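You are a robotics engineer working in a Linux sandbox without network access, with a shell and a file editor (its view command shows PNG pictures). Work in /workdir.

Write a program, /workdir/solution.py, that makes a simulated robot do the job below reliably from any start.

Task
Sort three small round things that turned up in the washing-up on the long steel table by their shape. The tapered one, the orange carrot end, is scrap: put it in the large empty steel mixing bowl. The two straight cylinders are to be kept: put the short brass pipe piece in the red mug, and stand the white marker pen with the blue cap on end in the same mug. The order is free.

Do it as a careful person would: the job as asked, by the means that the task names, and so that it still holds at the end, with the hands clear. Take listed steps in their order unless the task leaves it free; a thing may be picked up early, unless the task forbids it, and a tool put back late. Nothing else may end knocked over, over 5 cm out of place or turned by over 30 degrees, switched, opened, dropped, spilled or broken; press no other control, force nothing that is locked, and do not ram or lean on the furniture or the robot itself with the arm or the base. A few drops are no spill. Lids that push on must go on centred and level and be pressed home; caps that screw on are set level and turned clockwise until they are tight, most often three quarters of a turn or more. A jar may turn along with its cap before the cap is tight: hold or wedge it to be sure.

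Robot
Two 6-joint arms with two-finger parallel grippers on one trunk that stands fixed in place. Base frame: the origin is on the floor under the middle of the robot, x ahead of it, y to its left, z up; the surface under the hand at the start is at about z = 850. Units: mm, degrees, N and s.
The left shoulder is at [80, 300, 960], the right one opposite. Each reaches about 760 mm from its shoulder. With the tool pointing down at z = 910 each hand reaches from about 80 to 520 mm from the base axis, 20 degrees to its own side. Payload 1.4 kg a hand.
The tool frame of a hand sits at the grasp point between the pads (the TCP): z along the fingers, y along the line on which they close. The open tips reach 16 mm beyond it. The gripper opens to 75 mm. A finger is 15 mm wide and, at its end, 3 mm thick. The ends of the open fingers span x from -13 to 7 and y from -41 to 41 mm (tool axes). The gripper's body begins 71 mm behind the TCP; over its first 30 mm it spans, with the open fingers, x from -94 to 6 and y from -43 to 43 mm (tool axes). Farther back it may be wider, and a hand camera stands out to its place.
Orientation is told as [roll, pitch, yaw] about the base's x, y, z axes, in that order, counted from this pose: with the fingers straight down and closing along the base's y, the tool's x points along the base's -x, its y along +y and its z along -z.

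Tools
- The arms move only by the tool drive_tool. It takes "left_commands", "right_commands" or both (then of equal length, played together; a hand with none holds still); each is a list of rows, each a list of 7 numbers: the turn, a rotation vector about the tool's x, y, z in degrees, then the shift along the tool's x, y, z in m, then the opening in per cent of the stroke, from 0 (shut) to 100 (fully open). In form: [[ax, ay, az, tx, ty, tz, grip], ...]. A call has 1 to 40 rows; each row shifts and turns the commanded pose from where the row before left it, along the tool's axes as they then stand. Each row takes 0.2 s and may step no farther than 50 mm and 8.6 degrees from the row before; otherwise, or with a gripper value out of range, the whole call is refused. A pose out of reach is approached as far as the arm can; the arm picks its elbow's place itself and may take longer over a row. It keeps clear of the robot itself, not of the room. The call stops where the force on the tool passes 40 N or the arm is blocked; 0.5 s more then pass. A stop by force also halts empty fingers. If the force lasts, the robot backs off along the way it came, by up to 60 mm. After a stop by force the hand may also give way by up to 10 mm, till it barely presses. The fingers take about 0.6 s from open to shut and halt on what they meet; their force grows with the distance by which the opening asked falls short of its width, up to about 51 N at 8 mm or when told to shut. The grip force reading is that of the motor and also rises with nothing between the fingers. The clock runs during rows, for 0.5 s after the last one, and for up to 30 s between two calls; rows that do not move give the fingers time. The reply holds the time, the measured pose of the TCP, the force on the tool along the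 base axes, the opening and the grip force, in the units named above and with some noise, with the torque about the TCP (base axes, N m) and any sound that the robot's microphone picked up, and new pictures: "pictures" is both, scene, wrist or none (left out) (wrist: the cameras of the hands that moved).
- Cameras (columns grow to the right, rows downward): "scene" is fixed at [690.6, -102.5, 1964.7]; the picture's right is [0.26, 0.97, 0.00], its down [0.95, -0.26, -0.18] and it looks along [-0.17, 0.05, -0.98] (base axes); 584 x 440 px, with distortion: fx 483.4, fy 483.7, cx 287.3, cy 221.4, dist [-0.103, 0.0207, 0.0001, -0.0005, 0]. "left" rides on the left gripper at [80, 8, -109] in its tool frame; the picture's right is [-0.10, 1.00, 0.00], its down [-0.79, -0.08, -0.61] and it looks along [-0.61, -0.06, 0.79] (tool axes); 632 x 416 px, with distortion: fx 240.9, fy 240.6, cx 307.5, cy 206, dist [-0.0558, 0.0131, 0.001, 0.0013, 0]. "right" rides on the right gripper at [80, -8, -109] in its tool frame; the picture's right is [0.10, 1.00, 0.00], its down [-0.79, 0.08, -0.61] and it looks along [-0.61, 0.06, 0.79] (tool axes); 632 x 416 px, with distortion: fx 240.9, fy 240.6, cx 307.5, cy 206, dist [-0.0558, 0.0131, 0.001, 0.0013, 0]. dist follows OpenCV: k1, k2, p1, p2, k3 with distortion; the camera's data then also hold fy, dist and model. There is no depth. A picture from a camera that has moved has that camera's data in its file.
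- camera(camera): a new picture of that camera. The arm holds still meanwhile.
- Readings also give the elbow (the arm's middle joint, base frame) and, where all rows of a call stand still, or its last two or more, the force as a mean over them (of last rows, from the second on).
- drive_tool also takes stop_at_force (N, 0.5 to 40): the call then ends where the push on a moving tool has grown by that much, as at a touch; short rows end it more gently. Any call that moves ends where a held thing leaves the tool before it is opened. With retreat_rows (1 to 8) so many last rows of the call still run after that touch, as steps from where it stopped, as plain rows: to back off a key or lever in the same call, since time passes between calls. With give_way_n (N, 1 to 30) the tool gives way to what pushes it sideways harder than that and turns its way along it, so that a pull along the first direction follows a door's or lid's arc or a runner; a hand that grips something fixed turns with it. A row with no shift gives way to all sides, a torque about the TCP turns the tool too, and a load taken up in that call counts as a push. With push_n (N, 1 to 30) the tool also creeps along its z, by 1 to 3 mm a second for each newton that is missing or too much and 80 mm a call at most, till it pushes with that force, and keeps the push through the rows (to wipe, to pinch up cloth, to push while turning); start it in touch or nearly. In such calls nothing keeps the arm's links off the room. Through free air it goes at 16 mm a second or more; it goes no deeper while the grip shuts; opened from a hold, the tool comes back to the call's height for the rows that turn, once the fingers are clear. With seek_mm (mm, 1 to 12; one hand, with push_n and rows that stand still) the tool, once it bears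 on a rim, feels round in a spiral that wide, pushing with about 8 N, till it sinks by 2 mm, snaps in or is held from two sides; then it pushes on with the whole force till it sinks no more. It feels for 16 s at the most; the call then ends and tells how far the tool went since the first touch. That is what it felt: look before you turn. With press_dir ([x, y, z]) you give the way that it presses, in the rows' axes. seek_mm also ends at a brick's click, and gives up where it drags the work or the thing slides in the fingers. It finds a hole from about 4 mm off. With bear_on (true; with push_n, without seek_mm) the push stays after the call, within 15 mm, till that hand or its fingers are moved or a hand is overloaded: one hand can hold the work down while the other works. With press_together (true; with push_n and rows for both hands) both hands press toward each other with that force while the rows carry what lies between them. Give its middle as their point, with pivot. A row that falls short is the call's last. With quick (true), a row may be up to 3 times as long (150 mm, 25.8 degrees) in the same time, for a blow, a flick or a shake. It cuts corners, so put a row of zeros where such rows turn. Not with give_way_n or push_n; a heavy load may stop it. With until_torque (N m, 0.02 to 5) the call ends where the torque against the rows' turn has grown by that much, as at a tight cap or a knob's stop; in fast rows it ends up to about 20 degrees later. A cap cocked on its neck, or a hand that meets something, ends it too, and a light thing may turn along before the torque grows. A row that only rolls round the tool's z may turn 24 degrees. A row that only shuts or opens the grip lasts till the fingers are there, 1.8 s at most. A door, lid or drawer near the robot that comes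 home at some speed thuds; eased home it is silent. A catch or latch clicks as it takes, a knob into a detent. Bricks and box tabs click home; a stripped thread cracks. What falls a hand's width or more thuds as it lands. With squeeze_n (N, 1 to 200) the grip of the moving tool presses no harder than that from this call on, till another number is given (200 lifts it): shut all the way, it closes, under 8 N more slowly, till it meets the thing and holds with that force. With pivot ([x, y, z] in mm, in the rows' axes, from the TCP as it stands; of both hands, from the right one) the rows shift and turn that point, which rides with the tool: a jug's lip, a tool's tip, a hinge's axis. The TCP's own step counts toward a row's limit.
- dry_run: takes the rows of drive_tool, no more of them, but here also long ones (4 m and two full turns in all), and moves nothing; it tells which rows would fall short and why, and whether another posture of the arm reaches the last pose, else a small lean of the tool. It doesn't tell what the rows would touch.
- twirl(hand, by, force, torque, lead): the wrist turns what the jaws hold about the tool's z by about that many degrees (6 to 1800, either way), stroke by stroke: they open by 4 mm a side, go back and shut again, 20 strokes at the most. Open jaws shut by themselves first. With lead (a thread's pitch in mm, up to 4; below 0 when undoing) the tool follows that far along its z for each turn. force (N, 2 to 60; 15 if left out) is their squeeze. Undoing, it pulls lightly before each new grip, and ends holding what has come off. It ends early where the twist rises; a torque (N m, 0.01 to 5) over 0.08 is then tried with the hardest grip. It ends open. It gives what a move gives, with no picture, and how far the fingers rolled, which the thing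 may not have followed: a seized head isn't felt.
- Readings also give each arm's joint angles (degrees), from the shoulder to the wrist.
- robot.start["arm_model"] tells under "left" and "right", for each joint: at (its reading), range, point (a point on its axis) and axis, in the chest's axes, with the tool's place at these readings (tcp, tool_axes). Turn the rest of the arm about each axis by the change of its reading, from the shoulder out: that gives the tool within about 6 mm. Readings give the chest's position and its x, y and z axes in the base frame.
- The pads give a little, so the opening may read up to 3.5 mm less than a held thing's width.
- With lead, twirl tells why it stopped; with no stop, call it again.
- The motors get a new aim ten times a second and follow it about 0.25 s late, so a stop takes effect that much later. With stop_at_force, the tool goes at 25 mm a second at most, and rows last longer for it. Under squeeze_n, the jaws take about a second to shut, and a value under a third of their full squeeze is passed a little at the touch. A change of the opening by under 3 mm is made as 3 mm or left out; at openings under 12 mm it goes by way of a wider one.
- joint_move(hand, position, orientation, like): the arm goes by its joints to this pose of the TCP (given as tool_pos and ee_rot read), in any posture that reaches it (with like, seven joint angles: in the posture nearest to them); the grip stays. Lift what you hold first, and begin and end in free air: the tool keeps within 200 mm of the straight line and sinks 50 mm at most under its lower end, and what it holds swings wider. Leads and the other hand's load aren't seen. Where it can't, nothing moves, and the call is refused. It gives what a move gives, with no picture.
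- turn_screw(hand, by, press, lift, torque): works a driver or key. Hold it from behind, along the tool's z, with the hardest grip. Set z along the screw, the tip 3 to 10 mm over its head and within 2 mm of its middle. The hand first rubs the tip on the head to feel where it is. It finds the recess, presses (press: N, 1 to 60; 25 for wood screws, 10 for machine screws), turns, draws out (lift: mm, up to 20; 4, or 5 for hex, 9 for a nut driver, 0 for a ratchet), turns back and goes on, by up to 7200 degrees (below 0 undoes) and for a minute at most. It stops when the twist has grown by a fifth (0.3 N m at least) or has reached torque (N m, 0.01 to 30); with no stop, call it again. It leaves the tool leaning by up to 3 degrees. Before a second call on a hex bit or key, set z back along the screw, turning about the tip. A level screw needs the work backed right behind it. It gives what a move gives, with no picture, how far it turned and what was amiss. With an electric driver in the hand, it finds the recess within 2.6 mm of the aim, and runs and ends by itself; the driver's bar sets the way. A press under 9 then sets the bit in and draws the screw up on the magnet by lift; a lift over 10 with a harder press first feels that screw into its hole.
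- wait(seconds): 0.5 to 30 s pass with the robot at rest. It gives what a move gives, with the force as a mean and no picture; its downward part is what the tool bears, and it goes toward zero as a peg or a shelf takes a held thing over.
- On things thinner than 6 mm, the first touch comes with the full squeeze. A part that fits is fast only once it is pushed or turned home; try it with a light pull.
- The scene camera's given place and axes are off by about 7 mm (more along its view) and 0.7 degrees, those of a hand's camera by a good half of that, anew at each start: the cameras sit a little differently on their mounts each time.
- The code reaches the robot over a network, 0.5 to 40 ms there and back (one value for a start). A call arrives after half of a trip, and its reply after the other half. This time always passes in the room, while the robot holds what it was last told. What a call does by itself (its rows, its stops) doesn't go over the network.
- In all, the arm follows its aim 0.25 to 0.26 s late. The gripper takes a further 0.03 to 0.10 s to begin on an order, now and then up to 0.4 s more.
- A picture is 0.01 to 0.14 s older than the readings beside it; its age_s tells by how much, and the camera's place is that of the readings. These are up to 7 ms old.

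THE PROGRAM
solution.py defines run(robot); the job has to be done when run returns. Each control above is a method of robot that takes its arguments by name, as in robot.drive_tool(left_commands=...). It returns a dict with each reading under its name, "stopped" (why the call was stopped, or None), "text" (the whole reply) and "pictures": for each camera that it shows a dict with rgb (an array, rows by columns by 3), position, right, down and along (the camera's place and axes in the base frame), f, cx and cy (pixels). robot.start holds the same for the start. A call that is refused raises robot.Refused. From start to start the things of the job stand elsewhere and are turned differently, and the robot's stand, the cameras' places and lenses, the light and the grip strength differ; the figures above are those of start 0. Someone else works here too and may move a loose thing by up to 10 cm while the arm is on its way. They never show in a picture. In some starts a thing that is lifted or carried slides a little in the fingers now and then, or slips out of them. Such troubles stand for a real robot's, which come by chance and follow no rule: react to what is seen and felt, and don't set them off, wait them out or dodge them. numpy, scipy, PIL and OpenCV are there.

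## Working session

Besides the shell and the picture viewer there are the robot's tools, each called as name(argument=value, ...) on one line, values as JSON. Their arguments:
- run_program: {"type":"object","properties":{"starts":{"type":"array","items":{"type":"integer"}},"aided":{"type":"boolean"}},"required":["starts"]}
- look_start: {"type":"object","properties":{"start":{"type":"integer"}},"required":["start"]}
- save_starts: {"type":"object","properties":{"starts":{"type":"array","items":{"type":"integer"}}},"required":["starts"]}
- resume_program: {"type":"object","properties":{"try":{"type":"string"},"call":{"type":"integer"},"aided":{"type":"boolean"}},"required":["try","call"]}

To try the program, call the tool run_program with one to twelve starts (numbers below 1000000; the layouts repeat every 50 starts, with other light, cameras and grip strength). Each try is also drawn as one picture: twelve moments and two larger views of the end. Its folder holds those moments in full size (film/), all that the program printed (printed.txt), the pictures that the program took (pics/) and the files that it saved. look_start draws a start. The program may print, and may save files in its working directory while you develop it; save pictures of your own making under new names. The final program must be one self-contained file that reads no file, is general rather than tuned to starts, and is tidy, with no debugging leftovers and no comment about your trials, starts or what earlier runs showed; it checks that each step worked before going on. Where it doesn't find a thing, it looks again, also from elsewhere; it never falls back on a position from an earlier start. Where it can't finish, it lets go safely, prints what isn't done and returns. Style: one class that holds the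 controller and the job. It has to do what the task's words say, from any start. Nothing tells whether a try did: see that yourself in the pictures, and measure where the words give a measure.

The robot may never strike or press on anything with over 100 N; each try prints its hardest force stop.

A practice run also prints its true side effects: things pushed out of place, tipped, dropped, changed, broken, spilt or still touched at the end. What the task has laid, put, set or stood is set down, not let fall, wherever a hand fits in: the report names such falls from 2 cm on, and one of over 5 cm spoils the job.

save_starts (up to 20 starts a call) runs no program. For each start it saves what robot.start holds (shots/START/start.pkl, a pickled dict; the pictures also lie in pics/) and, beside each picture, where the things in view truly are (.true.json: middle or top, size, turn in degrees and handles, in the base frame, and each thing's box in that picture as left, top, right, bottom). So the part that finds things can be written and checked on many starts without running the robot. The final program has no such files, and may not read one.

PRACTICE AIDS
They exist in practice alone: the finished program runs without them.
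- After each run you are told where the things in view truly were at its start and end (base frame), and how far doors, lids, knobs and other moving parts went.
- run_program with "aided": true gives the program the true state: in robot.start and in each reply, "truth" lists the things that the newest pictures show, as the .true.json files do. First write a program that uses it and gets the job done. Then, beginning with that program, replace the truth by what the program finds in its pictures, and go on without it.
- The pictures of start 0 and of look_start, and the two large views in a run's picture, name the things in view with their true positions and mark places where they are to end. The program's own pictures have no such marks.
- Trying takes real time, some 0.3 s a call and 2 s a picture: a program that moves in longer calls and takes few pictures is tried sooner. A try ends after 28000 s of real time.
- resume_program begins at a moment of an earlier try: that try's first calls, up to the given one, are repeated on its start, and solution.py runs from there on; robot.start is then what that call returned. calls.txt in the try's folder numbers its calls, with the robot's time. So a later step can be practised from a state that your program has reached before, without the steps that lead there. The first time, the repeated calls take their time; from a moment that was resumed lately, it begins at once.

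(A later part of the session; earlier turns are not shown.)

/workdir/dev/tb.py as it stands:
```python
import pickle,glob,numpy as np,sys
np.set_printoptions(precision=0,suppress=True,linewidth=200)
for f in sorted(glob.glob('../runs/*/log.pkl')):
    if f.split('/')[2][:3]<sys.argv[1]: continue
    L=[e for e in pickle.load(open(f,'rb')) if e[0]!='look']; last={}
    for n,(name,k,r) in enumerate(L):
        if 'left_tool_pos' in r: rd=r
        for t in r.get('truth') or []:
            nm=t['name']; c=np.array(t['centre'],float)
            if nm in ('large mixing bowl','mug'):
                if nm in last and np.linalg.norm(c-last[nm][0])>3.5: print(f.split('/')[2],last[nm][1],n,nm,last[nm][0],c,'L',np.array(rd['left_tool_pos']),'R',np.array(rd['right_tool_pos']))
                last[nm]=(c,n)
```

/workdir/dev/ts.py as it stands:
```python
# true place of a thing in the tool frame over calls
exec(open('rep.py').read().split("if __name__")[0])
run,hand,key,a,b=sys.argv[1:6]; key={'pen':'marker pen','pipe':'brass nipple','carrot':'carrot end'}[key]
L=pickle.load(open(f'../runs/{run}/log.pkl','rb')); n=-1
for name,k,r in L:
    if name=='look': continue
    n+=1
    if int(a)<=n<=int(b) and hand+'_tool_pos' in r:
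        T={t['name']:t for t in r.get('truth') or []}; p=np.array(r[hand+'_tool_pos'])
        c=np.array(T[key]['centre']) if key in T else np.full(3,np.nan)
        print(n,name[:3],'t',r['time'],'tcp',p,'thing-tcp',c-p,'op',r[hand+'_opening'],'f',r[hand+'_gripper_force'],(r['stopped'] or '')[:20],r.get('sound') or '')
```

run_program(starts=[12,24,27,28,29,0,1,2], aided=true)

```text
start 12: the program ran to its end; ended at 406 s after 186 calls; force stops 0; side effects: none; picture: runs/017_start12/film.png
truly, at the start (base frame, mm): carrot end middle [475.0, 126.0, 867.0], turned -4.0 degrees; large mixing bowl middle [558.0, -225.0, 908.0], turned -90.0 degrees; brass nipple middle [530.0, 171.0, 870.0], turned 159.0 degrees; mug middle [622.0, 48.0, 896.0], turned -116.0 degrees; marker pen middle [502.0, 316.0, 859.0], turned 105.0 degrees; long tongs middle [494.0, -577.0, 863.0], turned -77.0 degrees; tongs arm middle [543.0, -590.0, 860.0], turned to -0.0 degrees (shut 0.0, open 14.0); griddle turner middle [573.0, -595.0, 996.0], turned -75.0 degrees; sanitiser spray middle [550.0, 670.0, 985.0], turned 0.0 degrees; serving spoon middle [650.0, -522.0, 993.0], turned 136.0 degrees; serving spoon middle [634.0, -557.0, 1000.0], turned 119.0 degrees; stemmed glass middle [715.0, -405.0, 918.0], turned -90.0 degrees; sanitiser spray trigger middle [513.0, 670.0, 1075.0], turned to -0.0 degrees (shut 0.0, open 20.0); serving spoon middle [687.0, -499.0, 1004.0], turned 99.0 degrees; tall steel pot middle [691.0, -549.0, 950.0], turned -90.0 degrees; serving spoon middle [658.0, -584.0, 997.0], turned 92.0 degrees
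truly, at the end (base frame, mm): carrot end middle [558.0, -228.0, 871.0], turned -34.0 degrees; large mixing bowl middle [558.0, -225.0, 908.0], turned -90.0 degrees; brass nipple middle [639.0, 57.0, 877.0], turned -155.0 degrees; mug middle [622.0, 48.0, 896.0], turned -116.0 degrees; marker pen middle [609.0, 72.0, 924.0], turned 4.0 degrees; sanitiser spray trigger middle [513.0, 670.0, 1075.0], turned to -0.0 degrees (shut 0.0, open 20.0); griddle turner middle [573.0, -595.0, 996.0], turned -75.0 degrees; serving spoon middle [634.0, -557.0, 1000.0], turned 119.0 degrees; serving spoon middle [650.0, -522.0, 993.0], turned 136.0 degrees; serving spoon middle [658.0, -584.0, 997.0], turned 92.0 degrees; long tongs middle [494.0, -577.0, 863.0], turned -77.0 degrees; sanitiser spray middle [550.0, 670.0, 985.0], turned 0.0 degrees; serving spoon middle [687.0, -499.0, 1004.0], turned 99.0 degrees; tongs arm middle [543.0, -590.0, 860.0], turned to -0.0 degrees (shut 0.0, open 14.0); serving spoon middle [685.0, -607.0, 1000.0], turned -66.0 degrees; serving spoon middle [699.0, -525.0, 983.0], turned 75.0 degrees
truly, parts that move: tongs arm turns from 0 (shut) to 14 (open) degrees: -0 at the start, -0 to -0 on the way, -0 at the end; sanitiser spray trigger turns from 0 (shut) to 20 (open) degrees: -0 at the start, -0 to -0 on the way, -0 at the end
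['Setback: the pipe has moved']

start 24: the program ran to its end; ended at 789 s after 417 calls; force stops 0; side effects: none; picture: runs/017_start24/film.png
truly, at the start (base frame, mm): carrot end middle [488.0, -15.0, 867.0], turned 34.0 degrees; large mixing bowl middle [558.0, -275.0, 908.0], turned -90.0 degrees; brass nipple middle [511.0, 36.0, 870.0], turned 3.0 degrees; mug middle [616.0, 6.0, 896.0], turned -80.0 degrees; marker pen middle [604.0, 262.0, 859.0], turned -112.0 degrees; stemmed glass middle [715.0, -455.0, 918.0], turned -90.0 degrees; brass stand middle [762.0, -195.0, 970.0], turned -82.0 degrees; long tongs middle [494.0, -627.0, 863.0], turned -77.0 degrees; teaspoon middle [815.0, -341.0, 971.0], turned -86.0 degrees; table spoon middle [820.0, -305.0, 1000.0], turned -110.0 degrees; serving spoon middle [687.0, -549.0, 1004.0], turned 99.0 degrees; table fork middle [820.0, -316.0, 986.0], turned -96.0 degrees; tongs arm middle [543.0, -640.0, 860.0], turned to -0.0 degrees (shut 0.0, open 14.0); serving spoon middle [650.0, -572.0, 993.0], turned 136.0 degrees; table fork middle [811.0, -352.0, 1004.0], turned -68.0 degrees; griddle turner middle [573.0, -645.0, 996.0], turned -75.0 degrees
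truly, at the end (base frame, mm): carrot end middle [553.0, -273.0, 871.0], turned -2.0 degrees; large mixing bowl middle [558.0, -275.0, 908.0], turned -90.0 degrees; brass nipple middle [592.0, 89.0, 871.0], turned 36.0 degrees; mug middle [586.0, 71.0, 896.0], turned -84.0 degrees; marker pen middle [590.0, 77.0, 920.0], turned -27.0 degrees; griddle turner middle [573.0, -645.0, 996.0], turned -75.0 degrees; serving spoon middle [634.0, -607.0, 1000.0], turned 119.0 degrees; serving spoon middle [650.0, -572.0, 993.0], turned 136.0 degrees; serving spoon middle [658.0, -634.0, 997.0], turned 92.0 degrees; serving spoon middle [687.0, -549.0, 1004.0], turned 99.0 degrees; long tongs middle [494.0, -627.0, 863.0], turned -77.0 degrees; tongs arm middle [543.0, -640.0, 860.0], turned to -0.0 degrees (shut 0.0, open 14.0); serving spoon middle [699.0, -575.0, 983.0], turned 75.0 degrees; serving spoon middle [685.0, -657.0, 1000.0], turned -66.0 degrees; serving spoon middle [722.0, -644.0, 996.0], turned -10.0 degrees; tall steel pot middle [691.0, -599.0, 950.0], turned -90.0 degrees
truly, parts that move: tongs arm turns from 0 (shut) to 14 (open) degrees: -0 at the start, -0 to -0 on the way, -0 at the end; sanitiser spray trigger turns from 0 (shut) to 20 (open) degrees: -0 at the start, -0 to -0 on the way, -0 at the end
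['Setback: a move of the left arm ended early (stopped in row 4 (left hand): the held thing left the tool; the commanded pose is now the measured one)', 'Setback: the left hand is held up', 'Setback: the left hand is held up', 'Setback: the left hand is held up', 'Setback: the left hand is held up', 'Setback: the left hand is held up', 'Setback: the left hand is held up']

start 27: the program ran to its end; ended at 725 s after 324 calls; force stops 0; side effects: none; picture: runs/017_start27/film.png
truly, at the start (base frame, mm): carrot end middle [462.0, 60.0, 867.0], turned -174.0 degrees; large mixing bowl middle [558.0, -275.0, 908.0], turned -90.0 degrees; brass nipple middle [466.0, 172.0, 870.0], turned -93.0 degrees; mug middle [617.0, 22.0, 896.0], turned 94.0 degrees; marker pen middle [599.0, 229.0, 859.0], turned 173.0 degrees; stemmed glass middle [715.0, -455.0, 918.0], turned -90.0 degrees; brass stand middle [762.0, -195.0, 970.0], turned -82.0 degrees; long tongs middle [494.0, -627.0, 863.0], turned -77.0 degrees; teaspoon middle [815.0, -341.0, 971.0], turned -86.0 degrees; table spoon middle [820.0, -305.0, 1000.0], turned -110.0 degrees; serving spoon middle [687.0, -549.0, 1004.0], turned 99.0 degrees; table fork middle [820.0, -316.0, 986.0], turned -96.0 degrees; serving spoon middle [650.0, -572.0, 993.0], turned 136.0 degrees; table fork middle [811.0, -352.0, 1004.0], turned -68.0 degrees; griddle turner middle [573.0, -645.0, 996.0], turned -75.0 degrees; table spoon middle [827.0, -348.0, 959.0], turned -65.0 degrees
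truly, at the end (base frame, mm): carrot end middle [561.0, -277.0, 871.0], turned 138.0 degrees; large mixing bowl middle [558.0, -275.0, 908.0], turned -90.0 degrees; brass nipple middle [634.0, -3.0, 877.0], turned -44.0 degrees; mug middle [621.0, 20.0, 896.0], turned 92.0 degrees; marker pen middle [607.0, 16.0, 924.0], turned -9.0 degrees; griddle turner middle [573.0, -645.0, 996.0], turned -75.0 degrees; serving spoon middle [634.0, -607.0, 1000.0], turned 119.0 degrees; sanitiser spray middle [550.0, 620.0, 985.0], turned 0.0 degrees; serving spoon middle [650.0, -572.0, 993.0], turned 136.0 degrees; serving spoon middle [658.0, -634.0, 997.0], turned 92.0 degrees; serving spoon middle [687.0, -549.0, 1004.0], turned 99.0 degrees; long tongs middle [494.0, -627.0, 863.0], turned -77.0 degrees; serving spoon middle [699.0, -575.0, 983.0], turned 75.0 degrees; serving spoon middle [685.0, -657.0, 1000.0], turned -66.0 degrees; serving spoon middle [722.0, -644.0, 996.0], turned -10.0 degrees; tall steel pot middle [691.0, -599.0, 950.0], turned -90.0 degrees
truly, parts that move: sanitiser spray trigger turns from 0 (shut) to 20 (open) degrees: -0 at the start, -0 to -0 on the way, -0 at the end
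['Setback: a move of the left arm ended early (stopped in row 4 (left hand): the held thing left the tool; the commanded pose is now the measured one)', 'Setback: a move of the left arm ended early (stopped in row 25 (left hand): the held thing left the tool; the commanded pose is now the measured one)']

start 28: the program ran to its end; ended at 497 s after 228 calls; force stops 0; side effects: none; picture: runs/017_start28/film.png
truly, at the start (base frame, mm): carrot end middle [526.0, 34.0, 867.0], turned 112.0 degrees; large mixing bowl middle [558.0, -275.0, 908.0], turned -90.0 degrees; brass nipple middle [564.0, 103.0, 870.0], turned -30.0 degrees; mug middle [630.0, 2.0, 896.0], turned 74.0 degrees; marker pen middle [602.0, 312.0, 859.0], turned -112.0 degrees; stemmed glass middle [715.0, -455.0, 918.0], turned -90.0 degrees; brass stand middle [762.0, -195.0, 970.0], turned -82.0 degrees; long tongs middle [494.0, -627.0, 863.0], turned -77.0 degrees; table spoon middle [820.0, -305.0, 1000.0], turned -110.0 degrees; serving spoon middle [687.0, -549.0, 1004.0], turned 99.0 degrees; table fork middle [820.0, -316.0, 986.0], turned -96.0 degrees; serving spoon middle [650.0, -572.0, 993.0], turned 136.0 degrees; tongs arm middle [543.0, -640.0, 860.0], turned to -0.0 degrees (shut 0.0, open 14.0); table fork middle [811.0, -352.0, 1004.0], turned -68.0 degrees; griddle turner middle [573.0, -645.0, 996.0], turned -75.0 degrees; table spoon middle [827.0, -348.0, 959.0], turned -65.0 degrees
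truly, at the end (base frame, mm): carrot end middle [547.0, -279.0, 871.0], turned 71.0 degrees; large mixing bowl middle [558.0, -275.0, 908.0], turned -90.0 degrees; brass nipple middle [642.0, -21.0, 877.0], turned 0.0 degrees; mug middle [631.0, 1.0, 896.0], turned 74.0 degrees; marker pen middle [606.0, -14.0, 924.0], turned 155.0 degrees; griddle turner middle [573.0, -645.0, 996.0], turned -75.0 degrees; sanitiser spray middle [550.0, 620.0, 985.0], turned 0.0 degrees; serving spoon middle [634.0, -607.0, 1000.0], turned 119.0 degrees; serving spoon middle [650.0, -572.0, 993.0], turned 136.0 degrees; serving spoon middle [658.0, -634.0, 997.0], turned 92.0 degrees; serving spoon middle [687.0, -549.0, 1004.0], turned 99.0 degrees; long tongs middle [494.0, -627.0, 863.0], turned -77.0 degrees; serving spoon middle [699.0, -575.0, 983.0], turned 75.0 degrees; tongs arm middle [543.0, -640.0, 860.0], turned to -0.0 degrees (shut 0.0, open 14.0); serving spoon middle [685.0, -657.0, 1000.0], turned -66.0 degrees; serving spoon middle [722.0, -644.0, 996.0], turned -10.0 degrees
truly, parts that move: tongs arm turns from 0 (shut) to 14 (open) degrees: -0 at the start, -0 to -0 on the way, -0 at the end; sanitiser spray trigger turns from 0 (shut) to 20 (open) degrees: -0 at the start, -0 to -0 on the way, -0 at the end
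['Setback: a move of the left arm ended early (stopped in row 4 (left hand): the held thing left the tool; the commanded pose is now the measured one)']

start 29: the program ran to its end; ended at 343 s after 166 calls; force stops 0; side effects: none; picture: runs/017_start29/film.png
truly, at the start (base frame, mm): carrot end middle [524.0, -29.0, 867.0], turned 29.0 degrees; large mixing bowl middle [558.0, -275.0, 908.0], turned -90.0 degrees; brass nipple middle [609.0, 135.0, 870.0], turned -99.0 degrees; mug middle [619.0, -5.0, 896.0], turned -99.0 degrees; marker pen middle [542.0, 252.0, 859.0], turned 124.0 degrees; stemmed glass middle [715.0, -455.0, 918.0], turned -90.0 degrees; brass stand middle [762.0, -195.0, 970.0], turned -82.0 degrees; long tongs middle [494.0, -627.0, 863.0], turned -77.0 degrees; teaspoon middle [815.0, -341.0, 971.0], turned -86.0 degrees; serving spoon middle [687.0, -549.0, 1004.0], turned 99.0 degrees; table spoon middle [820.0, -305.0, 1000.0], turned -110.0 degrees; table fork middle [820.0, -316.0, 986.0], turned -96.0 degrees; tongs arm middle [543.0, -640.0, 860.0], turned to -0.0 degrees (shut 0.0, open 14.0); serving spoon middle [650.0, -572.0, 993.0], turned 136.0 degrees; table fork middle [811.0, -352.0, 1004.0], turned -68.0 degrees; griddle turner middle [573.0, -645.0, 996.0], turned -75.0 degrees
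truly, at the end (base frame, mm): carrot end middle [558.0, -279.0, 871.0], turned 11.0 degrees; large mixing bowl middle [558.0, -275.0, 908.0], turned -90.0 degrees; brass nipple middle [633.0, 7.0, 877.0], turned -116.0 degrees; mug middle [619.0, -5.0, 896.0], turned -99.0 degrees; marker pen middle [603.0, 22.0, 924.0], turned -131.0 degrees; griddle turner middle [573.0, -645.0, 996.0], turned -75.0 degrees; sanitiser spray middle [550.0, 620.0, 985.0], turned 0.0 degrees; serving spoon middle [634.0, -607.0, 1000.0], turned 119.0 degrees; serving spoon middle [650.0, -572.0, 993.0], turned 136.0 degrees; serving spoon middle [658.0, -634.0, 997.0], turned 92.0 degrees; serving spoon middle [687.0, -549.0, 1004.0], turned 99.0 degrees; long tongs middle [494.0, -627.0, 863.0], turned -77.0 degrees; serving spoon middle [699.0, -575.0, 983.0], turned 75.0 degrees; tongs arm middle [543.0, -640.0, 860.0], turned to -0.0 degrees (shut 0.0, open 14.0); serving spoon middle [685.0, -657.0, 1000.0], turned -66.0 degrees; serving spoon middle [722.0, -644.0, 996.0], turned -10.0 degrees
truly, parts that move: tongs arm turns from 0 (shut) to 14 (open) degrees: -0 at the start, -0 to -0 on the way, -0 at the end; sanitiser spray trigger turns from 0 (shut) to 20 (open) degrees: -0 at the start, -0 to -0 on the way, -0 at the end
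[]

start 0: the program ran to its end; ended at 836 s after 257 calls; force stops 0; side effects: none; picture: runs/017_start0/film.png
truly, at the start (base frame, mm): carrot end middle [496.0, -54.0, 867.0], turned 44.0 degrees; large mixing bowl middle [558.0, -275.0, 908.0], turned -90.0 degrees; brass nipple middle [524.0, 16.0, 870.0], turned -145.0 degrees; mug middle [628.0, -21.0, 896.0], turned -164.0 degrees; marker pen middle [593.0, 231.0, 859.0], turned -76.0 degrees; stemmed glass middle [715.0, -455.0, 918.0], turned -90.0 degrees; brass stand middle [762.0, -195.0, 970.0], turned -82.0 degrees; long tongs middle [494.0, -627.0, 863.0], turned -77.0 degrees; teaspoon middle [815.0, -341.0, 971.0], turned -86.0 degrees; serving spoon middle [687.0, -549.0, 1004.0], turned 99.0 degrees; table spoon middle [820.0, -305.0, 1000.0], turned -110.0 degrees; table fork middle [820.0, -316.0, 986.0], turned -96.0 degrees; serving spoon middle [650.0, -572.0, 993.0], turned 136.0 degrees; table fork middle [811.0, -352.0, 1004.0], turned -68.0 degrees; griddle turner middle [573.0, -645.0, 996.0], turned -75.0 degrees; table spoon middle [827.0, -348.0, 959.0], turned -65.0 degrees
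truly, at the end (base frame, mm): carrot end middle [554.0, -280.0, 871.0], turned 27.0 degrees; large mixing bowl middle [558.0, -275.0, 908.0], turned -90.0 degrees; brass nipple middle [659.0, -22.0, 877.0], turned -102.0 degrees; mug middle [629.0, -20.0, 896.0], turned -164.0 degrees; marker pen middle [669.0, 228.0, 860.0], turned 91.0 degrees; griddle turner middle [573.0, -645.0, 996.0], turned -75.0 degrees; sanitiser spray middle [550.0, 620.0, 985.0], turned 0.0 degrees; serving spoon middle [634.0, -607.0, 1000.0], turned 119.0 degrees; serving spoon middle [650.0, -572.0, 993.0], turned 136.0 degrees; serving spoon middle [658.0, -634.0, 997.0], turned 92.0 degrees; serving spoon middle [687.0, -549.0, 1004.0], turned 99.0 degrees; long tongs middle [494.0, -627.0, 863.0], turned -77.0 degrees; serving spoon middle [699.0, -575.0, 983.0], turned 75.0 degrees; serving spoon middle [685.0, -657.0, 1000.0], turned -66.0 degrees; serving spoon middle [722.0, -644.0, 996.0], turned -10.0 degrees; tall steel pot middle [691.0, -599.0, 950.0], turned -90.0 degrees
truly, parts that move: sanitiser spray trigger turns from 0 (shut) to 20 (open) degrees: -0 at the start, -0 to -0 on the way, -0 at the end
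['Setback: the left hand is held up', 'Setback: a move of the left arm ended early (stopped in row 4 (left hand): the held thing left the tool; the commanded pose is now the measured one)', 'Setback: a move of the left arm ended early (stopped in row 33 (left hand): the held thing left the tool; the commanded pose is now the measured one)', 'Setback: no way found to take what is left', 'Setback: no way found to take what is left', 'Setback: no way found to take what is left', 'Setback: no way found to take what is left', 'Setback: no way found to take what is left', 'Setback: no way found to take what is left', 'Setback: no way found to take what is left', 'Setback: no way found to take what is left', 'Setback: no way found to take what is left', 'Setback: no way found to take what is left', 'Not done: the pen is not in the mug.']

start 1: the program ran to its end; ended at 500 s after 251 calls; force stops 0; side effects: none; picture: runs/017_start1/film.png
truly, at the start (base frame, mm): carrot end middle [598.0, 11.0, 867.0], turned 7.0 degrees; large mixing bowl middle [558.0, -225.0, 908.0], turned -90.0 degrees; brass nipple middle [489.0, 77.0, 870.0], turned 77.0 degrees; mug middle [575.0, 132.0, 896.0], turned -104.0 degrees; marker pen middle [582.0, 255.0, 859.0], turned 150.0 degrees; long tongs middle [494.0, -577.0, 863.0], turned -77.0 degrees; tongs arm middle [543.0, -590.0, 860.0], turned to -0.0 degrees (shut 0.0, open 14.0); griddle turner middle [573.0, -595.0, 996.0], turned -75.0 degrees; sanitiser spray middle [550.0, 670.0, 985.0], turned 0.0 degrees; serving spoon middle [650.0, -522.0, 993.0], turned 136.0 degrees; serving spoon middle [634.0, -557.0, 1000.0], turned 119.0 degrees; stemmed glass middle [715.0, -405.0, 918.0], turned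 -90.0 degrees; sanitiser spray trigger middle [513.0, 670.0, 1075.0], turned to -0.0 degrees (shut 0.0, open 20.0); serving spoon middle [687.0, -499.0, 1004.0], turned 99.0 degrees; tall steel pot middle [691.0, -549.0, 950.0], turned -90.0 degrees; serving spoon middle [658.0, -584.0, 997.0], turned 92.0 degrees
truly, at the end (base frame, mm): carrot end middle [596.0, -213.0, 871.0], turned 35.0 degrees; large mixing bowl middle [551.0, -231.0, 908.0], turned -87.0 degrees; brass nipple middle [587.0, 151.0, 877.0], turned 59.0 degrees; mug middle [578.0, 132.0, 896.0], turned -102.0 degrees; marker pen middle [565.0, 139.0, 924.0], turned 175.0 degrees; sanitiser spray trigger middle [513.0, 670.0, 1075.0], turned to -0.0 degrees (shut 0.0, open 20.0); griddle turner middle [573.0, -595.0, 996.0], turned -75.0 degrees; serving spoon middle [634.0, -557.0, 1000.0], turned 119.0 degrees; serving spoon middle [650.0, -522.0, 993.0], turned 136.0 degrees; sanitiser spray middle [550.0, 670.0, 985.0], turned 0.0 degrees; serving spoon middle [658.0, -584.0, 997.0], turned 92.0 degrees; long tongs middle [494.0, -577.0, 863.0], turned -77.0 degrees; serving spoon middle [687.0, -499.0, 1004.0], turned 99.0 degrees; tongs arm middle [543.0, -590.0, 860.0], turned to -0.0 degrees (shut 0.0, open 14.0); serving spoon middle [685.0, -607.0, 1000.0], turned -64.0 degrees; serving spoon middle [699.0, -526.0, 982.0], turned 75.0 degrees
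truly, parts that move: tongs arm turns from 0 (shut) to 14 (open) degrees: -0 at the start, -0 to -0 on the way, -0 at the end; sanitiser spray trigger turns from 0 (shut) to 20 (open) degrees: -0 at the start, -0 to -0 on the way, -0 at the end
[]

start 2: the program ran to its end; ended at 439 s after 214 calls; force stops 0; side effects: none; picture: runs/017_start2/film.png
truly, at the start (base frame, mm): carrot end middle [623.0, -43.0, 867.0], turned 113.0 degrees; large mixing bowl middle [608.0, -275.0, 908.0], turned -90.0 degrees; brass nipple middle [510.0, 107.0, 870.0], turned -148.0 degrees; mug middle [633.0, 57.0, 896.0], turned -17.0 degrees; marker pen middle [586.0, 196.0, 859.0], turned 154.0 degrees; sanitiser spray middle [600.0, 620.0, 985.0], turned 0.0 degrees; sanitiser spray trigger middle [563.0, 620.0, 1075.0], turned to -0.0 degrees (shut 0.0, open 20.0); long tongs middle [544.0, -627.0, 863.0], turned -77.0 degrees; tongs arm middle [593.0, -640.0, 860.0], turned to -0.0 degrees (shut 0.0, open 14.0)
truly, at the end (base frame, mm): carrot end middle [655.0, -259.0, 871.0], turned 131.0 degrees; large mixing bowl middle [608.0, -275.0, 908.0], turned -90.0 degrees; brass nipple middle [631.0, 56.0, 877.0], turned -96.0 degrees; mug middle [635.0, 57.0, 896.0], turned -16.0 degrees; marker pen middle [600.0, 63.0, 924.0], turned 21.0 degrees; sanitiser spray trigger middle [563.0, 620.0, 1075.0], turned to -0.0 degrees (shut 0.0, open 20.0); griddle turner middle [623.0, -645.0, 996.0], turned -75.0 degrees; serving spoon middle [684.0, -607.0, 1000.0], turned 119.0 degrees; sanitiser spray middle [600.0, 620.0, 985.0], turned 0.0 degrees; serving spoon middle [700.0, -572.0, 993.0], turned 136.0 degrees; long tongs middle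 [544.0, -627.0, 863.0], turned -77.0 degrees; serving spoon middle [708.0, -634.0, 997.0], turned 92.0 degrees; serving spoon middle [737.0, -549.0, 1004.0], turned 99.0 degrees; tongs arm middle [593.0, -640.0, 860.0], turned to -0.0 degrees (shut 0.0, open 14.0); serving spoon middle [749.0, -575.0, 983.0], turned 75.0 degrees; serving spoon middle [735.0, -657.0, 1000.0], turned -66.0 degrees
truly, parts that move: sanitiser spray trigger turns from 0 (shut) to 20 (open) degrees: -0 at the start, -0 to -0 on the way, -0 at the end; tongs arm turns from 0 (shut) to 14 (open) degrees: -0 at the start, -0 to -0 on the way, -0 at the end
[]
```

```bash
cd /workdir/runs; for s in 0 24 27; do echo == $s; grep -nE "Setback|APPROACH|  -> F" 017_start$s/out.txt | cut -c1-138 | uniq | head -34; done; cd ../dev; python3 tb.py 017; python3 tmv.py 017 | cut -c1-140
```

```text
== 0
26:[41] APPROACH left pipe->mug sc=5.1 p=[526.5  21.1 891.8] az=-78 tilt=54 way=[-8.1 37.9 52.2] q=[-21.  40.  82.  22. -45.  39.] op=52.0
35:[56] APPROACH left mug-> sc=-9.7 p=[656.5 -19.8 934.7] az=-24 tilt=56 way=[-16.7   7.4  67.6] q=[-28.  59.  41.  24.   1.  -6.] op=None
38:Setback: the left hand is held up
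43:[72] APPROACH left mug-> sc=-7.4 p=[656.1 -21.3 934.7] az=-30 tilt=56 way=[-15.9   9.2  67.6] q=[-27.  59.  41.  24.  -5.  -2.] op=None
58:[102] APPROACH right carrot->bowl sc=20.9 p=[497.5 -53.1 878.6] az=18 tilt=25 way=[-20.7   5.1  61.4] q=[ 35.  48.  61.  54. -22.  13.]
67:[118] APPROACH right bowl-> sc=17.2 p=[ 556.6 -277.8  878.1] az=0 tilt=24 way=[-26.    0.  122.3] q=[ 3. 42. 71. 46. -1.  5.] op=None
79:[146] APPROACH left pen->mug sc=14.7 p=[586.6 279.2 868.3] az=-246 tilt=-18 way=[-5.4 12.4 63.6] q=[   9.   54.   55.   66.  -20. -110.
87:Setback: a move of the left arm ended early (stopped in row 4 (left hand): the held thing left the tool; the commanded pose is now the 
95:[169] APPROACH left pen->mug sc=20.6 p=[577.8 284.4 868.3] az=-247 tilt=-18 way=[-5.3 12.5 63.6] q=[   9.   51.   60.   64.  -21. -108.
107:[189] APPROACH left mug-> sc=18.8 p=[628.7  -5.1 972.1] az=-36 tilt=68 way=[ 17.8 -12.9 105. ] q=[-25.  40.  77.  -4. -13.   1.] op=No
112:  -> False
113:[194] APPROACH left None-> sc=14.5 p=[500.9 298.1 874. ] az=-98 tilt=-24 way=[ 0.  0. 70.] q=[-13.  42.  78.  63.  20.  81.] op=None
126:[219] APPROACH left pen->mug sc=28.4 p=[507.3 306.5 869. ] az=-97 tilt=0 way=[ 0.  0. 65.] q=[-3. 41. 73. 66. -3. 90.] op=42.0
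138:[238] APPROACH left mug-> sc=20.5 p=[630.7   2.7 968.3] az=-24 tilt=88 way=[ 12.9 -17.8 105. ] q=[-28.  40.  97. -46.   1.  -3.] op=No
140:Setback: a move of the left arm ended early (stopped in row 33 (left hand): the held thing left the tool; the commanded pose is now th
147:Setback: no way found to take what is left
151:Setback: no way found to take what is left
155:Setback: no way found to take what is left
159:Setback: no way found to take what is left
163:Setback: no way found to take what is left
167:Setback: no way found to take what is left
171:Setback: no way found to take what is left
175:Setback: no way found to take what is left
179:Setback: no way found to take what is left
183:Setback: no way found to take what is left
== 24
26:[42] APPROACH left pipe->mug sc=7.8 p=[508.6  42.9 892.3] az=-84 tilt=48 way=[-3.6 34.7 54.9] q=[-20.  40.  77.  36. -42.  53.] op=52.0
35:[60] APPROACH left mug-> sc=-6.9 p=[621.5  20.5 929.5] az=-24 tilt=48 way=[-14.6   6.5  68.2] q=[-27.  52.  51.  29.   2.  -3.] op=None
39:  -> False
40:[66] APPROACH left mug-> sc=-5.7 p=[605.7  71.8 923.2] az=-30 tilt=40 way=[-11.7   6.8  68.7] q=[-22.  50.  53.  38.  -5.   6.] op=None
53:[86] APPROACH right carrot->bowl sc=34.4 p=[486.3 -14.1 872.7] az=30 tilt=24 way=[-15.6  -9.   62.5] q=[35. 44. 69. 42. -2.  5.] op=55.
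62:[103] APPROACH right bowl-> sc=13.1 p=[ 557.6 -274.1  873.2] az=-6 tilt=18 way=[-19.4   2.  123.5] q=[ 3. 46. 63. 51. -2. 10.] op=None
74:[131] APPROACH left pen->[509.6 350.  -90.    0. ] sc=45.0 p=[597.3 259.9 869.2] az=59 tilt=42 way=[-15.8 -26.5  57.2] q=[-12.  56.  51
83:[150] APPROACH left None-> sc=12.6 p=[508.6 342.1 872. ] az=82 tilt=38 way=[ 0.  0. 70.] q=[ -3.  40.  77.  59.  38. -85.] op=None
95:[170] APPROACH left pen->mug sc=18.4 p=[504.4 301.2 868.6] az=-97 tilt=-12 way=[-1.1 -9.  64.4] q=[-10.  42.  75.  63.  12.  86.] op=42
103:Setback: a move of the left arm ended early (stopped in row 4 (left hand): the held thing left the tool; the commanded pose is now the
111:[192] APPROACH left pen->mug sc=27.8 p=[523.5 314.3 868.6] az=-103 tilt=-12 way=[-2.1 -8.8 64.4] q=[-8. 44. 73. 62. 12. 94.] op=42.0
123:[211] APPROACH left mug-> sc=20.3 p=[582.7  90.  968.4] az=-72 tilt=72 way=[ 16.3 -14.7 105. ] q=[ -9.  37.  81.   7. -58.  31.] op=No
132:Setback: the left hand is held up
140:[242] APPROACH left mug-> sc=22.6 p=[587.3  70.8 970.7] az=-30 tilt=68 way=[ 22.   0. 105.] q=[-22.  27.  99. -13.  -8.   3.] op=None
148:Setback: the left hand is held up
156:[268] APPROACH left mug-> sc=25.7 p=[583.3  95.9 968.9] az=30 tilt=84 way=[  0. -22. 105.] q=[-37.  38.  93. -27.  66. -15.] op=None
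161:  -> False
162:[272] APPROACH left mug-> sc=24.8 p=[589.   99.  969.4] az=24 tilt=76 way=[ -2.3 -21.9 105. ] q=[-34.  35.  91. -11.  55. -22.] op=Non
170:Setback: the left hand is held up
178:[300] APPROACH left mug-> sc=27.0 p=[567.7  86.2 971.7] az=18 tilt=76 way=[ 21.5  -4.6 105. ] q=[-35.  30.  98. -16.  51. -19.] op=Non
183:  -> False
184:[304] APPROACH left mug-> sc=26.9 p=[597.4  99.1 969.9] az=-72 tilt=80 way=[ -4.6 -21.5 105. ] q=[ -7.  40.  84. -11. -63.  20.] op=No
192:Setback: the left hand is held up
200:[332] APPROACH left mug-> sc=25.8 p=[593.   80.9 968.6] az=-30 tilt=72 way=[ 19.1 -11.  105. ] q=[-20.  27. 103. -21.  -9.   3.] op=No
208:Setback: the left hand is held up
216:[358] APPROACH left mug-> sc=29.8 p=[585.6  87.9 968.6] az=6 tilt=76 way=[ 21.9   2.3 105. ] q=[-31.  29. 102. -24.  36. -11.] op=None
221:  -> False
222:[362] APPROACH left mug-> sc=26.9 p=[590.5 105.  966. ] az=-60 tilt=88 way=[  0. -22. 105.] q=[ -7.  37. 104. -47. -52.   2.] op=None
230:Setback: the left hand is held up
238:[390] APPROACH left mug-> sc=25.7 p=[576.6  82.2 965.5] az=-36 tilt=84 way=[ 21.9  -2.3 105. ] q=[-18.  27. 116. -47. -18.   1.] op=No
== 27
26:[41] APPROACH left pipe->mug sc=7.8 p=[466.4 177.3 892.3] az=-78 tilt=48 way=[-7.2 34.1 54.9] q=[ -5.  25. 101.  37. -45.  64.] op=52.0
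35:[57] APPROACH left mug-> sc=-7.7 p=[628.5  -0.1 929.3] az=-30 tilt=48 way=[-24.7  14.2  63.9] q=[-28.  58.  40.  34.  -1.  -1.] op=None
48:[78] APPROACH right carrot->bowl sc=34.4 p=[462.8  59.8 872.7] az=36 tilt=24 way=[-14.5 -10.6  62.5] q=[42. 52. 53. 50. -2.  5.] op=55.
57:[94] APPROACH right bowl-> sc=17.7 p=[ 556.  -276.6  874.2] az=-12 tilt=24 way=[-14.5   3.1 124.1] q=[ 3. 40. 74. 42. -6. 13.] op=None
69:[122] APPROACH left pen->[512.2 325.  -90.    0. ] sc=46.3 p=[574.3 233.  869.6] az=-7 tilt=18 way=[-13.4   1.7  63.6] q=[-8. 55. 48. 6
77:Setback: a move of the left arm ended early (stopped in row 4 (left hand): the held thing left the tool; the commanded pose is now the 
85:[149] APPROACH left pen->[491.6 325.  -90.    0. ] sc=53.8 p=[561.4 249.3 869.6] az=-6 tilt=18 way=[-13.5   1.4  63.6] q=[-6. 50. 58. 5
94:[167] APPROACH left None-> sc=14.1 p=[488.  298.8 873.1] az=82 tilt=16 way=[ 0.  0. 70.] q=[ -1.  36.  80.  63.  17. -86.] op=None
106:[187] APPROACH left pen->mug sc=28.0 p=[481.6 283.  869. ] az=-98 tilt=0 way=[ 0.  0. 65.] q=[-9. 37. 81. 63.  1. 87.] op=42.0
118:[206] APPROACH left mug-> sc=19.5 p=[595.1  14.  966. ] az=6 tilt=88 way=[ 20.1  -8.9 105. ] q=[-40.  41.  95. -44.  46.  -5.] op=None
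120:Setback: a move of the left arm ended early (stopped in row 25 (left hand): the held thing left the tool; the commanded pose is now th
129:[215] APPROACH left pen->mug sc=18.4 p=[600.4 281.8 867.3] az=-250 tilt=-30 way=[-7.5 21.1 61. ] q=[  11.   61.   48.   66.  -28. -104
141:[235] APPROACH left mug-> sc=19.5 p=[594.5   4.6 979.2] az=-24 tilt=60 way=[ 21.9   2.3 105. ] q=[-31.  37.  75.   9.   7.  -6.] op=No
150:  -> False
151:[250] APPROACH left None-> sc=16.2 p=[504.4 291.8 879.2] az=-98 tilt=-28 way=[ 0.  0. 70.] q=[-16.  45.  73.  66.  29.  79.] op=None
164:[276] APPROACH left pen->mug sc=31.5 p=[507.9 298.8 869. ] az=-94 tilt=0 way=[ 0.  0. 65.] q=[-6. 43. 71. 67.  1. 86.] op=42.0
176:[296] APPROACH left mug-> sc=22.8 p=[606.5  24.8 969.4] az=-54 tilt=88 way=[ 12.9 -17.8 105. ] q=[-18.  40.  98. -45. -35.  -1.] op=No
017_start1 132 133 large mixing bowl [ 556. -230.  908.] [ 551. -231.  908.] L [ 371.  518. 1152.] R [575.  -2. 884.]
017_start24 43 44 mug [616.   6. 896.] [597.  59. 896.] L [506.  76. 947.] R [ 372. -518. 1149.]
017_start24 230 231 mug [599.  59. 896.] [597.  62. 896.] L [584.  84. 998.] R [ 461. -154. 1116.]
017_start24 346 347 mug [594.  65. 896.] [586.  69. 896.] L [600.  75. 988.] R [ 417. -122. 1118.]
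017_start27 68 69 mug [617.  22. 896.] [622.  20. 896.] L [632.  -4. 933.] R [ 372. -518. 1148.]
017_start0 161 SLIP [('left', array([580., 287., 906.]))]
017_start0 239 SLIP [('left', array([621., 187., 996.]))]
017_start12 45 44 brass nipple [530. 171. 870.] -> [534. 104. 870.] d 67 depth 84.0 near 87
017_start12 46 45 brass nipple [534. 104. 870.] -> [535.  80. 870.] d 24 depth 85.0 near 131
017_start24 44 43 mug [616.   6. 896.] -> [597.  59. 896.] d 56 depth 147.0 near 141
017_start24 185 SLIP [('left', array([526., 315., 896.]))]
017_start27 142 SLIP [('left', array([560., 234., 936.]))]
017_start27 207 SLIP [('left', array([603., 177., 997.]))]
017_start28 174 SLIP [('left', array([518.,  26., 914.]))]
017_start29 130 129 marker pen [542. 252. 859.] -> [531. 244. 859.] d 14 depth 81.0 near 46
```

```bash
cd /workdir/dev; cat tj.py; python3 tj.py 014 015 016 017 2>&1 | cut -c1-170 | head -60
```

```text
# jumps of held things in the tool frame
exec(open('rep.py').read().split("if __name__")[0])
import glob,os
KEY={'pen':'marker pen','pipe':'brass nipple','carrot':'carrot end'}
for d in sorted(sum([glob.glob(f'../runs/{a}_start*') for a in sys.argv[1:]],[])):
    L=pickle.load(open(d+'/log.pkl','rb')); n=-1; last={}; grip={}; t0={}; tot=0
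    for name,k,r in L:
        if name=='look': continue
        n+=1
        if 'left_tool_pos' not in r: continue
        for h in HANDS:
            if h+'_commands' in k: grip[h]=k[h+'_commands'][-1][6]
            if grip.get(h,1)>0: last.pop(h,None); continue
            p=np.array(r[h+'_tool_pos']); A=Rotation.from_euler('xyz',r[h+'_ee_rot'],degrees=True).as_matrix()@TOOL_DOWN
            T={t['name']:np.array(t['centre']) for t in r.get('truth') or []}
            if h not in last:
                c=min([x for x in KEY if KEY[x] in T],key=lambda x:np.linalg.norm(T[KEY[x]]-p),default=None); t0[h]=r['time']
                if c is None: continue
            else: c=last[h][0]
            if KEY[c] not in T: continue
            v=(T[KEY[c]]-p)@A
            if h in last:
                _,v0,p0,A0,tl=last[h]; mv=np.linalg.norm(p-p0)+3*np.linalg.norm(turn_between(A0,A)); tot+=r['time']-tl
                if np.linalg.norm(v-v0)>2.6+0.03*mv: print(os.path.basename(d),n,c,f"t+{r['time']-t0[h]:.0f} moved {mv:.0f} jump tool",v-v0,'base',A@(v-v0),'z',T[KEY[c]][2],'op',r[h+'_opening'])
            last[h]=(c,v,p,A,r['time'])
014_start12 52 carrot t+1 moved 15 jump tool [-0.5 -2.3  2.2] base [ 2.1 -2.3 -0.9] z 871.0 op 30.2
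014_start13 56 pipe t+5 moved 26 jump tool [ 788.5 -239.2  343.1] base [-305.1  112.3 -831.2] z 98.0 op 0.0
014_start13 81 carrot t+13 moved 374 jump tool [ 5.6 15.  -3.6] base [-2.7 16.1  1.3] z 995.0 op 32.0
014_start13 85 carrot t+16 moved 21 jump tool [-2.9 -2.3  3. ] base [ 3.3 -3.1 -1.4] z 975.0 op 32.0
014_start13 132 pen t+1 moved 17 jump tool [-5.4 -3.5 15.1] base [  4.   -0.3 -15.9] z 859.0 op 16.8
014_start13 133 pen t+3 moved 11 jump tool [-3.5 -0.8  7.9] base [ 1.1  0.  -8.6] z 859.0 op 0.0
014_start14 104 pipe t+1 moved 15 jump tool [-0.1 -3.4  1.6] base [-1.9 -3.1 -0.9] z 870.0 op 21.6
014_start14 199 pen t+32 moved 5 jump tool [ 0.4 -2.7  0.5] base [-0.8 -2.6 -0.5] z 1029.0 op 16.9
014_start16 74 pipe t+2 moved 19 jump tool [ 9.8  0.  10.9] base [  2.3   0.4 -14.4] z 870.0 op 0.0
014_start16 98 pipe t+1 moved 15 jump tool [-0.3 -3.6  1.9] base [ 2.4 -3.1 -0.9] z 875.0 op 21.7
014_start16 101 pipe t+6 moved 16 jump tool [ 563.5 -167.6  707.2] base [ 278.9  -64.  -874. ] z 46.0 op 0.0
015_start13 90 carrot t+3 moved 24 jump tool [ 1.9  4.1 -1.1] base [-4.1  2.2  0.1] z 897.0 op 32.0
015_start13 91 carrot t+4 moved 22 jump tool [ 4.7  9.5 -2.6] base [-9.6  5.1  0.1] z 914.0 op 32.0
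015_start13 102 carrot t+21 moved 22 jump tool [-1.6 -4.1  1.6] base [ 3.4 -3.1 -0.7] z 978.0 op 32.0
015_start13 103 carrot t+22 moved 20 jump tool [-1.4 -3.8  1.5] base [ 3.  -3.  -0.7] z 959.0 op 32.0
015_start13 104 carrot t+24 moved 21 jump tool [-0.4 -3.4 -1.3] base [ 1.  -3.2  1.5] z 941.0 op 32.0
015_start16 149 pen t+32 moved 4 jump tool [-0.3 -3.1 -0.1] base [-1.  -2.9  0.3] z 1028.0 op 16.9
015_start16 157 pen t+40 moved 11 jump tool [-1.2 -3.  -1. ] base [-1.5 -2.6  1.4] z 970.0 op 16.8
015_start16 158 pen t+41 moved 6 jump tool [0.1 3.  1.2] base [ 2.1  2.5 -0.4] z 966.0 op 16.8
015_start19 150 pen t+1 moved 15 jump tool [2.8 2.  0.3] base [-0.8 -3.4 -0.1] z 872.0 op 19.9
015_start19 160 pen t+35 moved 332 jump tool [12.7 -5.1 -4.2] base [ -7.6  -5.6 -10.8] z 1034.0 op 19.8
016_start20 137 pen t+3 moved 22 jump tool [-14.8  40.5  26.2] base [ 30.2 -28.2 -28.9] z 861.0 op 0.3
016_start20 170 pen t+27 moved 17 jump tool [ 2.4  2.  -1.2] base [ 2.   2.6 -0.6] z 879.0 op 18.8
016_start20 196 pen t+1 moved 21 jump tool [3.  1.5 0.4] base [-2.  -2.6  0.6] z 878.0 op 18.5
016_start20 208 pen t+34 moved 16 jump tool [0.  3.1 0.4] base [ 1.3  2.9 -0.2] z 1006.0 op 18.5
016_start21 54 pipe t+3 moved 33 jump tool [ 50.6 -42.9   8.2] base [-27.7 -42.5 -43.5] z 864.0 op 0.0
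016_start21 207 pen t+16 moved 68 jump tool [  9.9 -16.4  60.8] base [ -6.    3.6 -63.4] z 859.0 op 0.8
016_start21 240 pen t+39 moved 5 jump tool [ 1.4 -3.   0.4] base [-1.4 -2.7 -1.4] z 1023.0 op 22.2
016_start23 54 pipe t+2 moved 17 jump tool [ 28.1  -6.  -10.8] base [-27.2  -1.1 -14.1] z 870.0 op 0.0
016_start25 176 pen t+38 moved 15 jump tool [ 0.  -3.7  0.3] base [-1.6 -3.4  0.2] z 972.0 op 16.6
016_start25 187 pen t+52 moved 21 jump tool [ 0.2  3.8 -1.3] base [ 1.5  3.7 -0.1] z 1012.0 op 16.6
017_start0 160 pen t+1 moved 15 jump tool [1.5 2.2 1.4] base [-1.1 -2.8 -0.7] z 872.0 op 17.0
017_start0 161 pen t+3 moved 20 jump tool [-14.7  -0.3  27.5] base [ -2.5   3.1 -30.9] z 859.0 op 0.0
017_start0 192 pen t+33 moved 23 jump tool [ 2.5 -3.7  1.1] base [-2.2 -3.2 -2.6] z 1035.0 op 16.8
017_start0 195 pen t+35 moved 15 jump tool [1.4 3.8 0.7] base [ 2.3  2.9 -1.8] z 1021.0 op 16.8
017_start0 239 pen t+24 moved 342 jump tool [ 54.7 -19.3 106.7] base [  45.5    5.6 -112.4] z 860.0 op 0.0
017_start1 91 pipe t+1 moved 17 jump tool [-0.4  3.3 -0.6] base [-1.2  3.1  0.6] z 882.0 op 21.8
017_start1 225 pen t+29 moved 406 jump tool [17.5 -3.4  3.2] base [ -4.4   4.7 -17. ] z 970.0 op 22.6
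017_start1 226 pen t+38 moved 207 jump tool [ 4.4  9.5 -1.5] base [ 3.5  9.1 -4.2] z 1018.0 op 21.1
017_start2 63 pipe t+16 moved 3 jump tool [ 0.  -2.7 -0.6] base [-1.5 -2.3  0.6] z 975.0 op 21.6
017_start2 95 carrot t+1 moved 15 jump tool [-0.1 -2.6  1.8] base [ 1.4 -2.8 -0.7] z 873.0 op 31.5
017_start24 185 pen t+3 moved 22 jump tool [-8.2 -1.2 26.6] base [ -1.2  -2.2 -27.7] z 859.0 op 0.0
017_start24 217 pen t+37 moved 19 jump tool [-0.4 -2.5  3.4] base [-1.3 -4.  -0.7] z 1005.0 op 22.5
017_start24 228 pen t+51 moved 11 jump tool [-0.9 -2.2 -2.8] base [-2.9  1.7  1.5] z 951.0 op 22.5
017_start24 257 pen t+92 moved 22 jump tool [ 2.4 -1.1  5. ] base [ 2.8 -2.8 -4. ] z 940.0 op 22.3
017_start24 274 pen t+127 moved 35 jump tool [ 1.9 -2.5 -1.9] base [-1.1 -3.3 -1.4] z 1024.0 op 22.3
017_start24 285 pen t+138 moved 16 jump tool [-2.1  0.5 -3.7] base [-3.2 -0.8  2.8] z 948.0 op 22.3
017_start24 286 pen t+139 moved 4 jump tool [-0.3  2.5  1.7] base [ 0.5  3.  -0.2] z 947.0 op 22.3
017_start24 301 pen t+170 moved 22 jump tool [ 0.5 -1.8 -3.1] base [-2.4 -2.7  0.3] z 1032.0 op 22.3
017_start24 321 pen t+206 moved 14 jump tool [ 2.8  1.9 -1.1] base [ 1.3  2.1 -2.5] z 947.0 op 22.3
017_start24 344 pen t+240 moved 14 jump tool [-0.8 -0.2 -4.8] base [-3.9  2.   2. ] z 943.0 op 22.1
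017_start24 347 pen t+243 moved 13 jump tool [2.2 3.1 0.1] base [ 1.1  3.  -2.1] z 942.0 op 22.1
017_start24 379 pen t+300 moved 15 jump tool [ 2.5  2.5 -1.5] base [ 1.4  2.7 -2.4] z 947.0 op 20.2
017_start27 142 pen t+6 moved 17 jump tool [18.2 10.8 61.9] base [  2.8  11.  -64.5] z 860.0 op 0.0
017_start27 207 pen t+26 moved 323 jump tool [ 45.1 -38.8 109.5] base [  30.    23.3 -118.8] z 860.0 op 0.0
017_start27 251 pen t+47 moved 22 jump tool [ 1.4 -3.5 -0.3] base [-2.2 -3.  -0.9] z 996.0 op 16.7
017_start28 105 carrot t+22 moved 18 jump tool [4.4 2.1 0.9] base [-3.8  1.8 -2.6] z 905.0 op 30.2
017_start28 172 pen t+2 moved 18 jump tool [-2.   1.8 10.9] base [ -2.   -1.5 -11. ] z 862.0 op 22.4
017_start28 174 pen t+5 moved 20 jump tool [-12.8   3.1  31.3] base [ -2.2   1.9 -33.8] z 860.0 op 7.0
017_start28 194 pen t+1 moved 14 jump tool [2.9 1.8 1.9] base [-2.4 -3.1 -0.6] z 870.0 op 22.7
```

```bash
cd /workdir/dev; sed -n 126,146p ../runs/017_start0/out.txt | cut -c1-200; python3 ts.py 017_start0 left pen 230 243 | cut -c1-150;  python3 ts.py 017_start27 left pen 199 210 | cut -c1-150
```

```text
[219] APPROACH left pen->mug sc=28.4 p=[507.3 306.5 869. ] az=-97 tilt=0 way=[ 0.  0. 65.] q=[-3. 41. 73. 66. -3. 90.] op=42.0
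    route left n=60 clear=[69. 58. 46. 53. 69. 88. 65. 76. 91. 68.] (0.4s)
[223] t=490 look left gone=[] pen[ 7.6 -0.1] (0.6s)
[226] t=494 look left gone=[] pen[7.5 0.4] (0.7s)
[229] t=497 look left gone=[] pen[7.5 0.8] (0.7s)
    settle tol=1.5 n=0 bias=[ 0.7 -0.2  0.3] miss=[-1.  -0.2  0.2] rot=[-0.1  0.2  0.1]
  -> True
[230] opening left 0 -> 16.8 f=29.8
[234] t=504 look left gone=[] | held c=[45.3  0.8  8.5] ax=[100.   -0.9  -0.3] sup=0.64 op=16.8 err=[ 5.7  2.  -0.9] true=[537. 373. 899.] (0.3s)
[235] opening right 75 -> 74.5 f=0.2
    route right n=43 clear=[67. 62. 53. 47. 40. 30. 42. 51. 61. 80. 69.] (0.3s)
[238] t=515 look right gone=[] mug[ 2.4 -1.5] | held c=[45.3  0.8  8.5] ax=[100.   -0.9  -0.3] sup=0.64 op=16.8 err=[ 6.1  1.3 -0.9] true=[537. 374. 899.] (0.3s)
[238] APPROACH left mug-> sc=20.5 p=[630.7   2.7 968.3] az=-24 tilt=88 way=[ 12.9 -17.8 105. ] q=[-28.  40.  97. -46.   1.  -3.] op=None
    route left n=76 clear=[39. 61. 75. 77. 62. 50. 44. 45. 52. 45. 44.] (0.7s)
Setback: a move of the left arm ended early (stopped in row 33 (left hand): the held thing left the tool; the commanded pose is now the measured one)
[240] opening left 28 -> 28.0 f=0.0
    route left n=44 clear=[ 56.  70.  89. 111. 131. 128. 115.  95.  70.  44.  53.] (0.3s)
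    route right n=42 clear=[68. 58. 38. 31. 40. 62. 75. 70. 65. 64. 67.] (0.3s)
[247] t=547 look scene gone=[] carrot[ 1.2 -3.1] mug[ 2.4 -1.5] (0.2s)
    mug masses [27.8  0. ] {'pipe': array([15., -6.])} true [ 13.7  -6.7 -19. ]
[247] t=547 look scene gone=[] carrot[ 1.3 -3.2] mug[ 2.4 -1.4] pen[5.3 0.9] (0.3s)
230 dri t 499.6 tcp [497.2 310.2 868.4] thing-tcp [ 6.8 40.8 -9.4] op 16.8 f 29.8  
231 dri t 500.9 tcp [506.8 317.5 879.5] thing-tcp [ 7.2 40.5 -9.5] op 16.8 f 29.7  
232 dri t 502.3 tcp [518.1 325.7 894.6] thing-tcp [ 6.9 40.3 -9.6] op 16.8 f 29.9  
233 dri t 503.6 tcp [529.3 333.4 908.5] thing-tcp [ 7.7 39.6 -9.5] op 16.8 f 30.2  
235 dri t 505.1 tcp [529.4 333.4 908.5] thing-tcp [ 7.6 40.6 -9.5] op 16.8 f 29.8  
236 dri t 514.1 tcp [529.6 333.7 908.5] thing-tcp [ 7.4 40.3 -9.5] op 16.8 f 29.3  
237 dri t 515.4 tcp [529.7 333.7 908.5] thing-tcp [ 7.3 40.3 -9.5] op 16.8 f 29.9  
239 dri t 523.9 tcp [621.4 187.4 995.7] thing-tcp [  47.6   40.6 -135.7] op 0.0 f 16.9 stopped in row 33 (l 
240 dri t 525.2 tcp [621.3 187.4 995.8] thing-tcp [  47.7   40.6 -135.8] op 28.0 f 0.0  
241 dri t 534.1 tcp [ 400.1  498.6 1142.5] thing-tcp [ 268.9 -270.6 -282.5] op 28.0 f 0.1  
242 dri t 535.6 tcp [ 370.2  518.6 1152.3] thing-tcp [ 298.8 -290.6 -292.3] op 28.0 f 0.1  
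243 joi t 536.4 tcp [ 371.1  517.9 1151.6] thing-tcp [ 297.9 -289.9 -291.6] op 28.0 f 0.1  
199 dri t 423.0 tcp [486.8 285.  882.2] thing-tcp [ 6.2 42.  -8.2] op 22.4 f 28.8  
200 dri t 424.3 tcp [500.8 286.8 898.9] thing-tcp [ 6.2 42.2 -7.9] op 22.4 f 29.3  
201 dri t 425.7 tcp [512.5 285.2 911.3] thing-tcp [ 6.5 41.8 -8.3] op 22.4 f 29.0  
203 dri t 430.6 tcp [512.7 285.7 911.2] thing-tcp [ 6.3 42.3 -8.2] op 22.4 f 29.2  
204 dri t 439.4 tcp [512.8 286.1 911.1] thing-tcp [ 6.2 41.9 -8.1] op 22.4 f 28.5  
205 dri t 440.4 tcp [512.8 286.2 911.1] thing-tcp [ 6.2 41.8 -8.1] op 22.4 f 29.1  
207 dri t 447.1 tcp [603.1 177.2 996.6] thing-tcp [  22.9   61.8 -136.6] op 0.0 f 11.6 stopped in row 25 (l 
208 dri t 449.3 tcp [603.1 177.  996.7] thing-tcp [  22.9   62.  -136.7] op 28.1 f 0.1  
209 dri t 458.1 tcp [ 422.9  482.9 1129.7] thing-tcp [ 203.1 -243.9 -269.7] op 28.1 f 0.0  
210 dri t 460.3 tcp [ 369.9  518.1 1152.7] thing-tcp [ 256.1 -279.1 -292.7] op 28.1 f 0.1  
```

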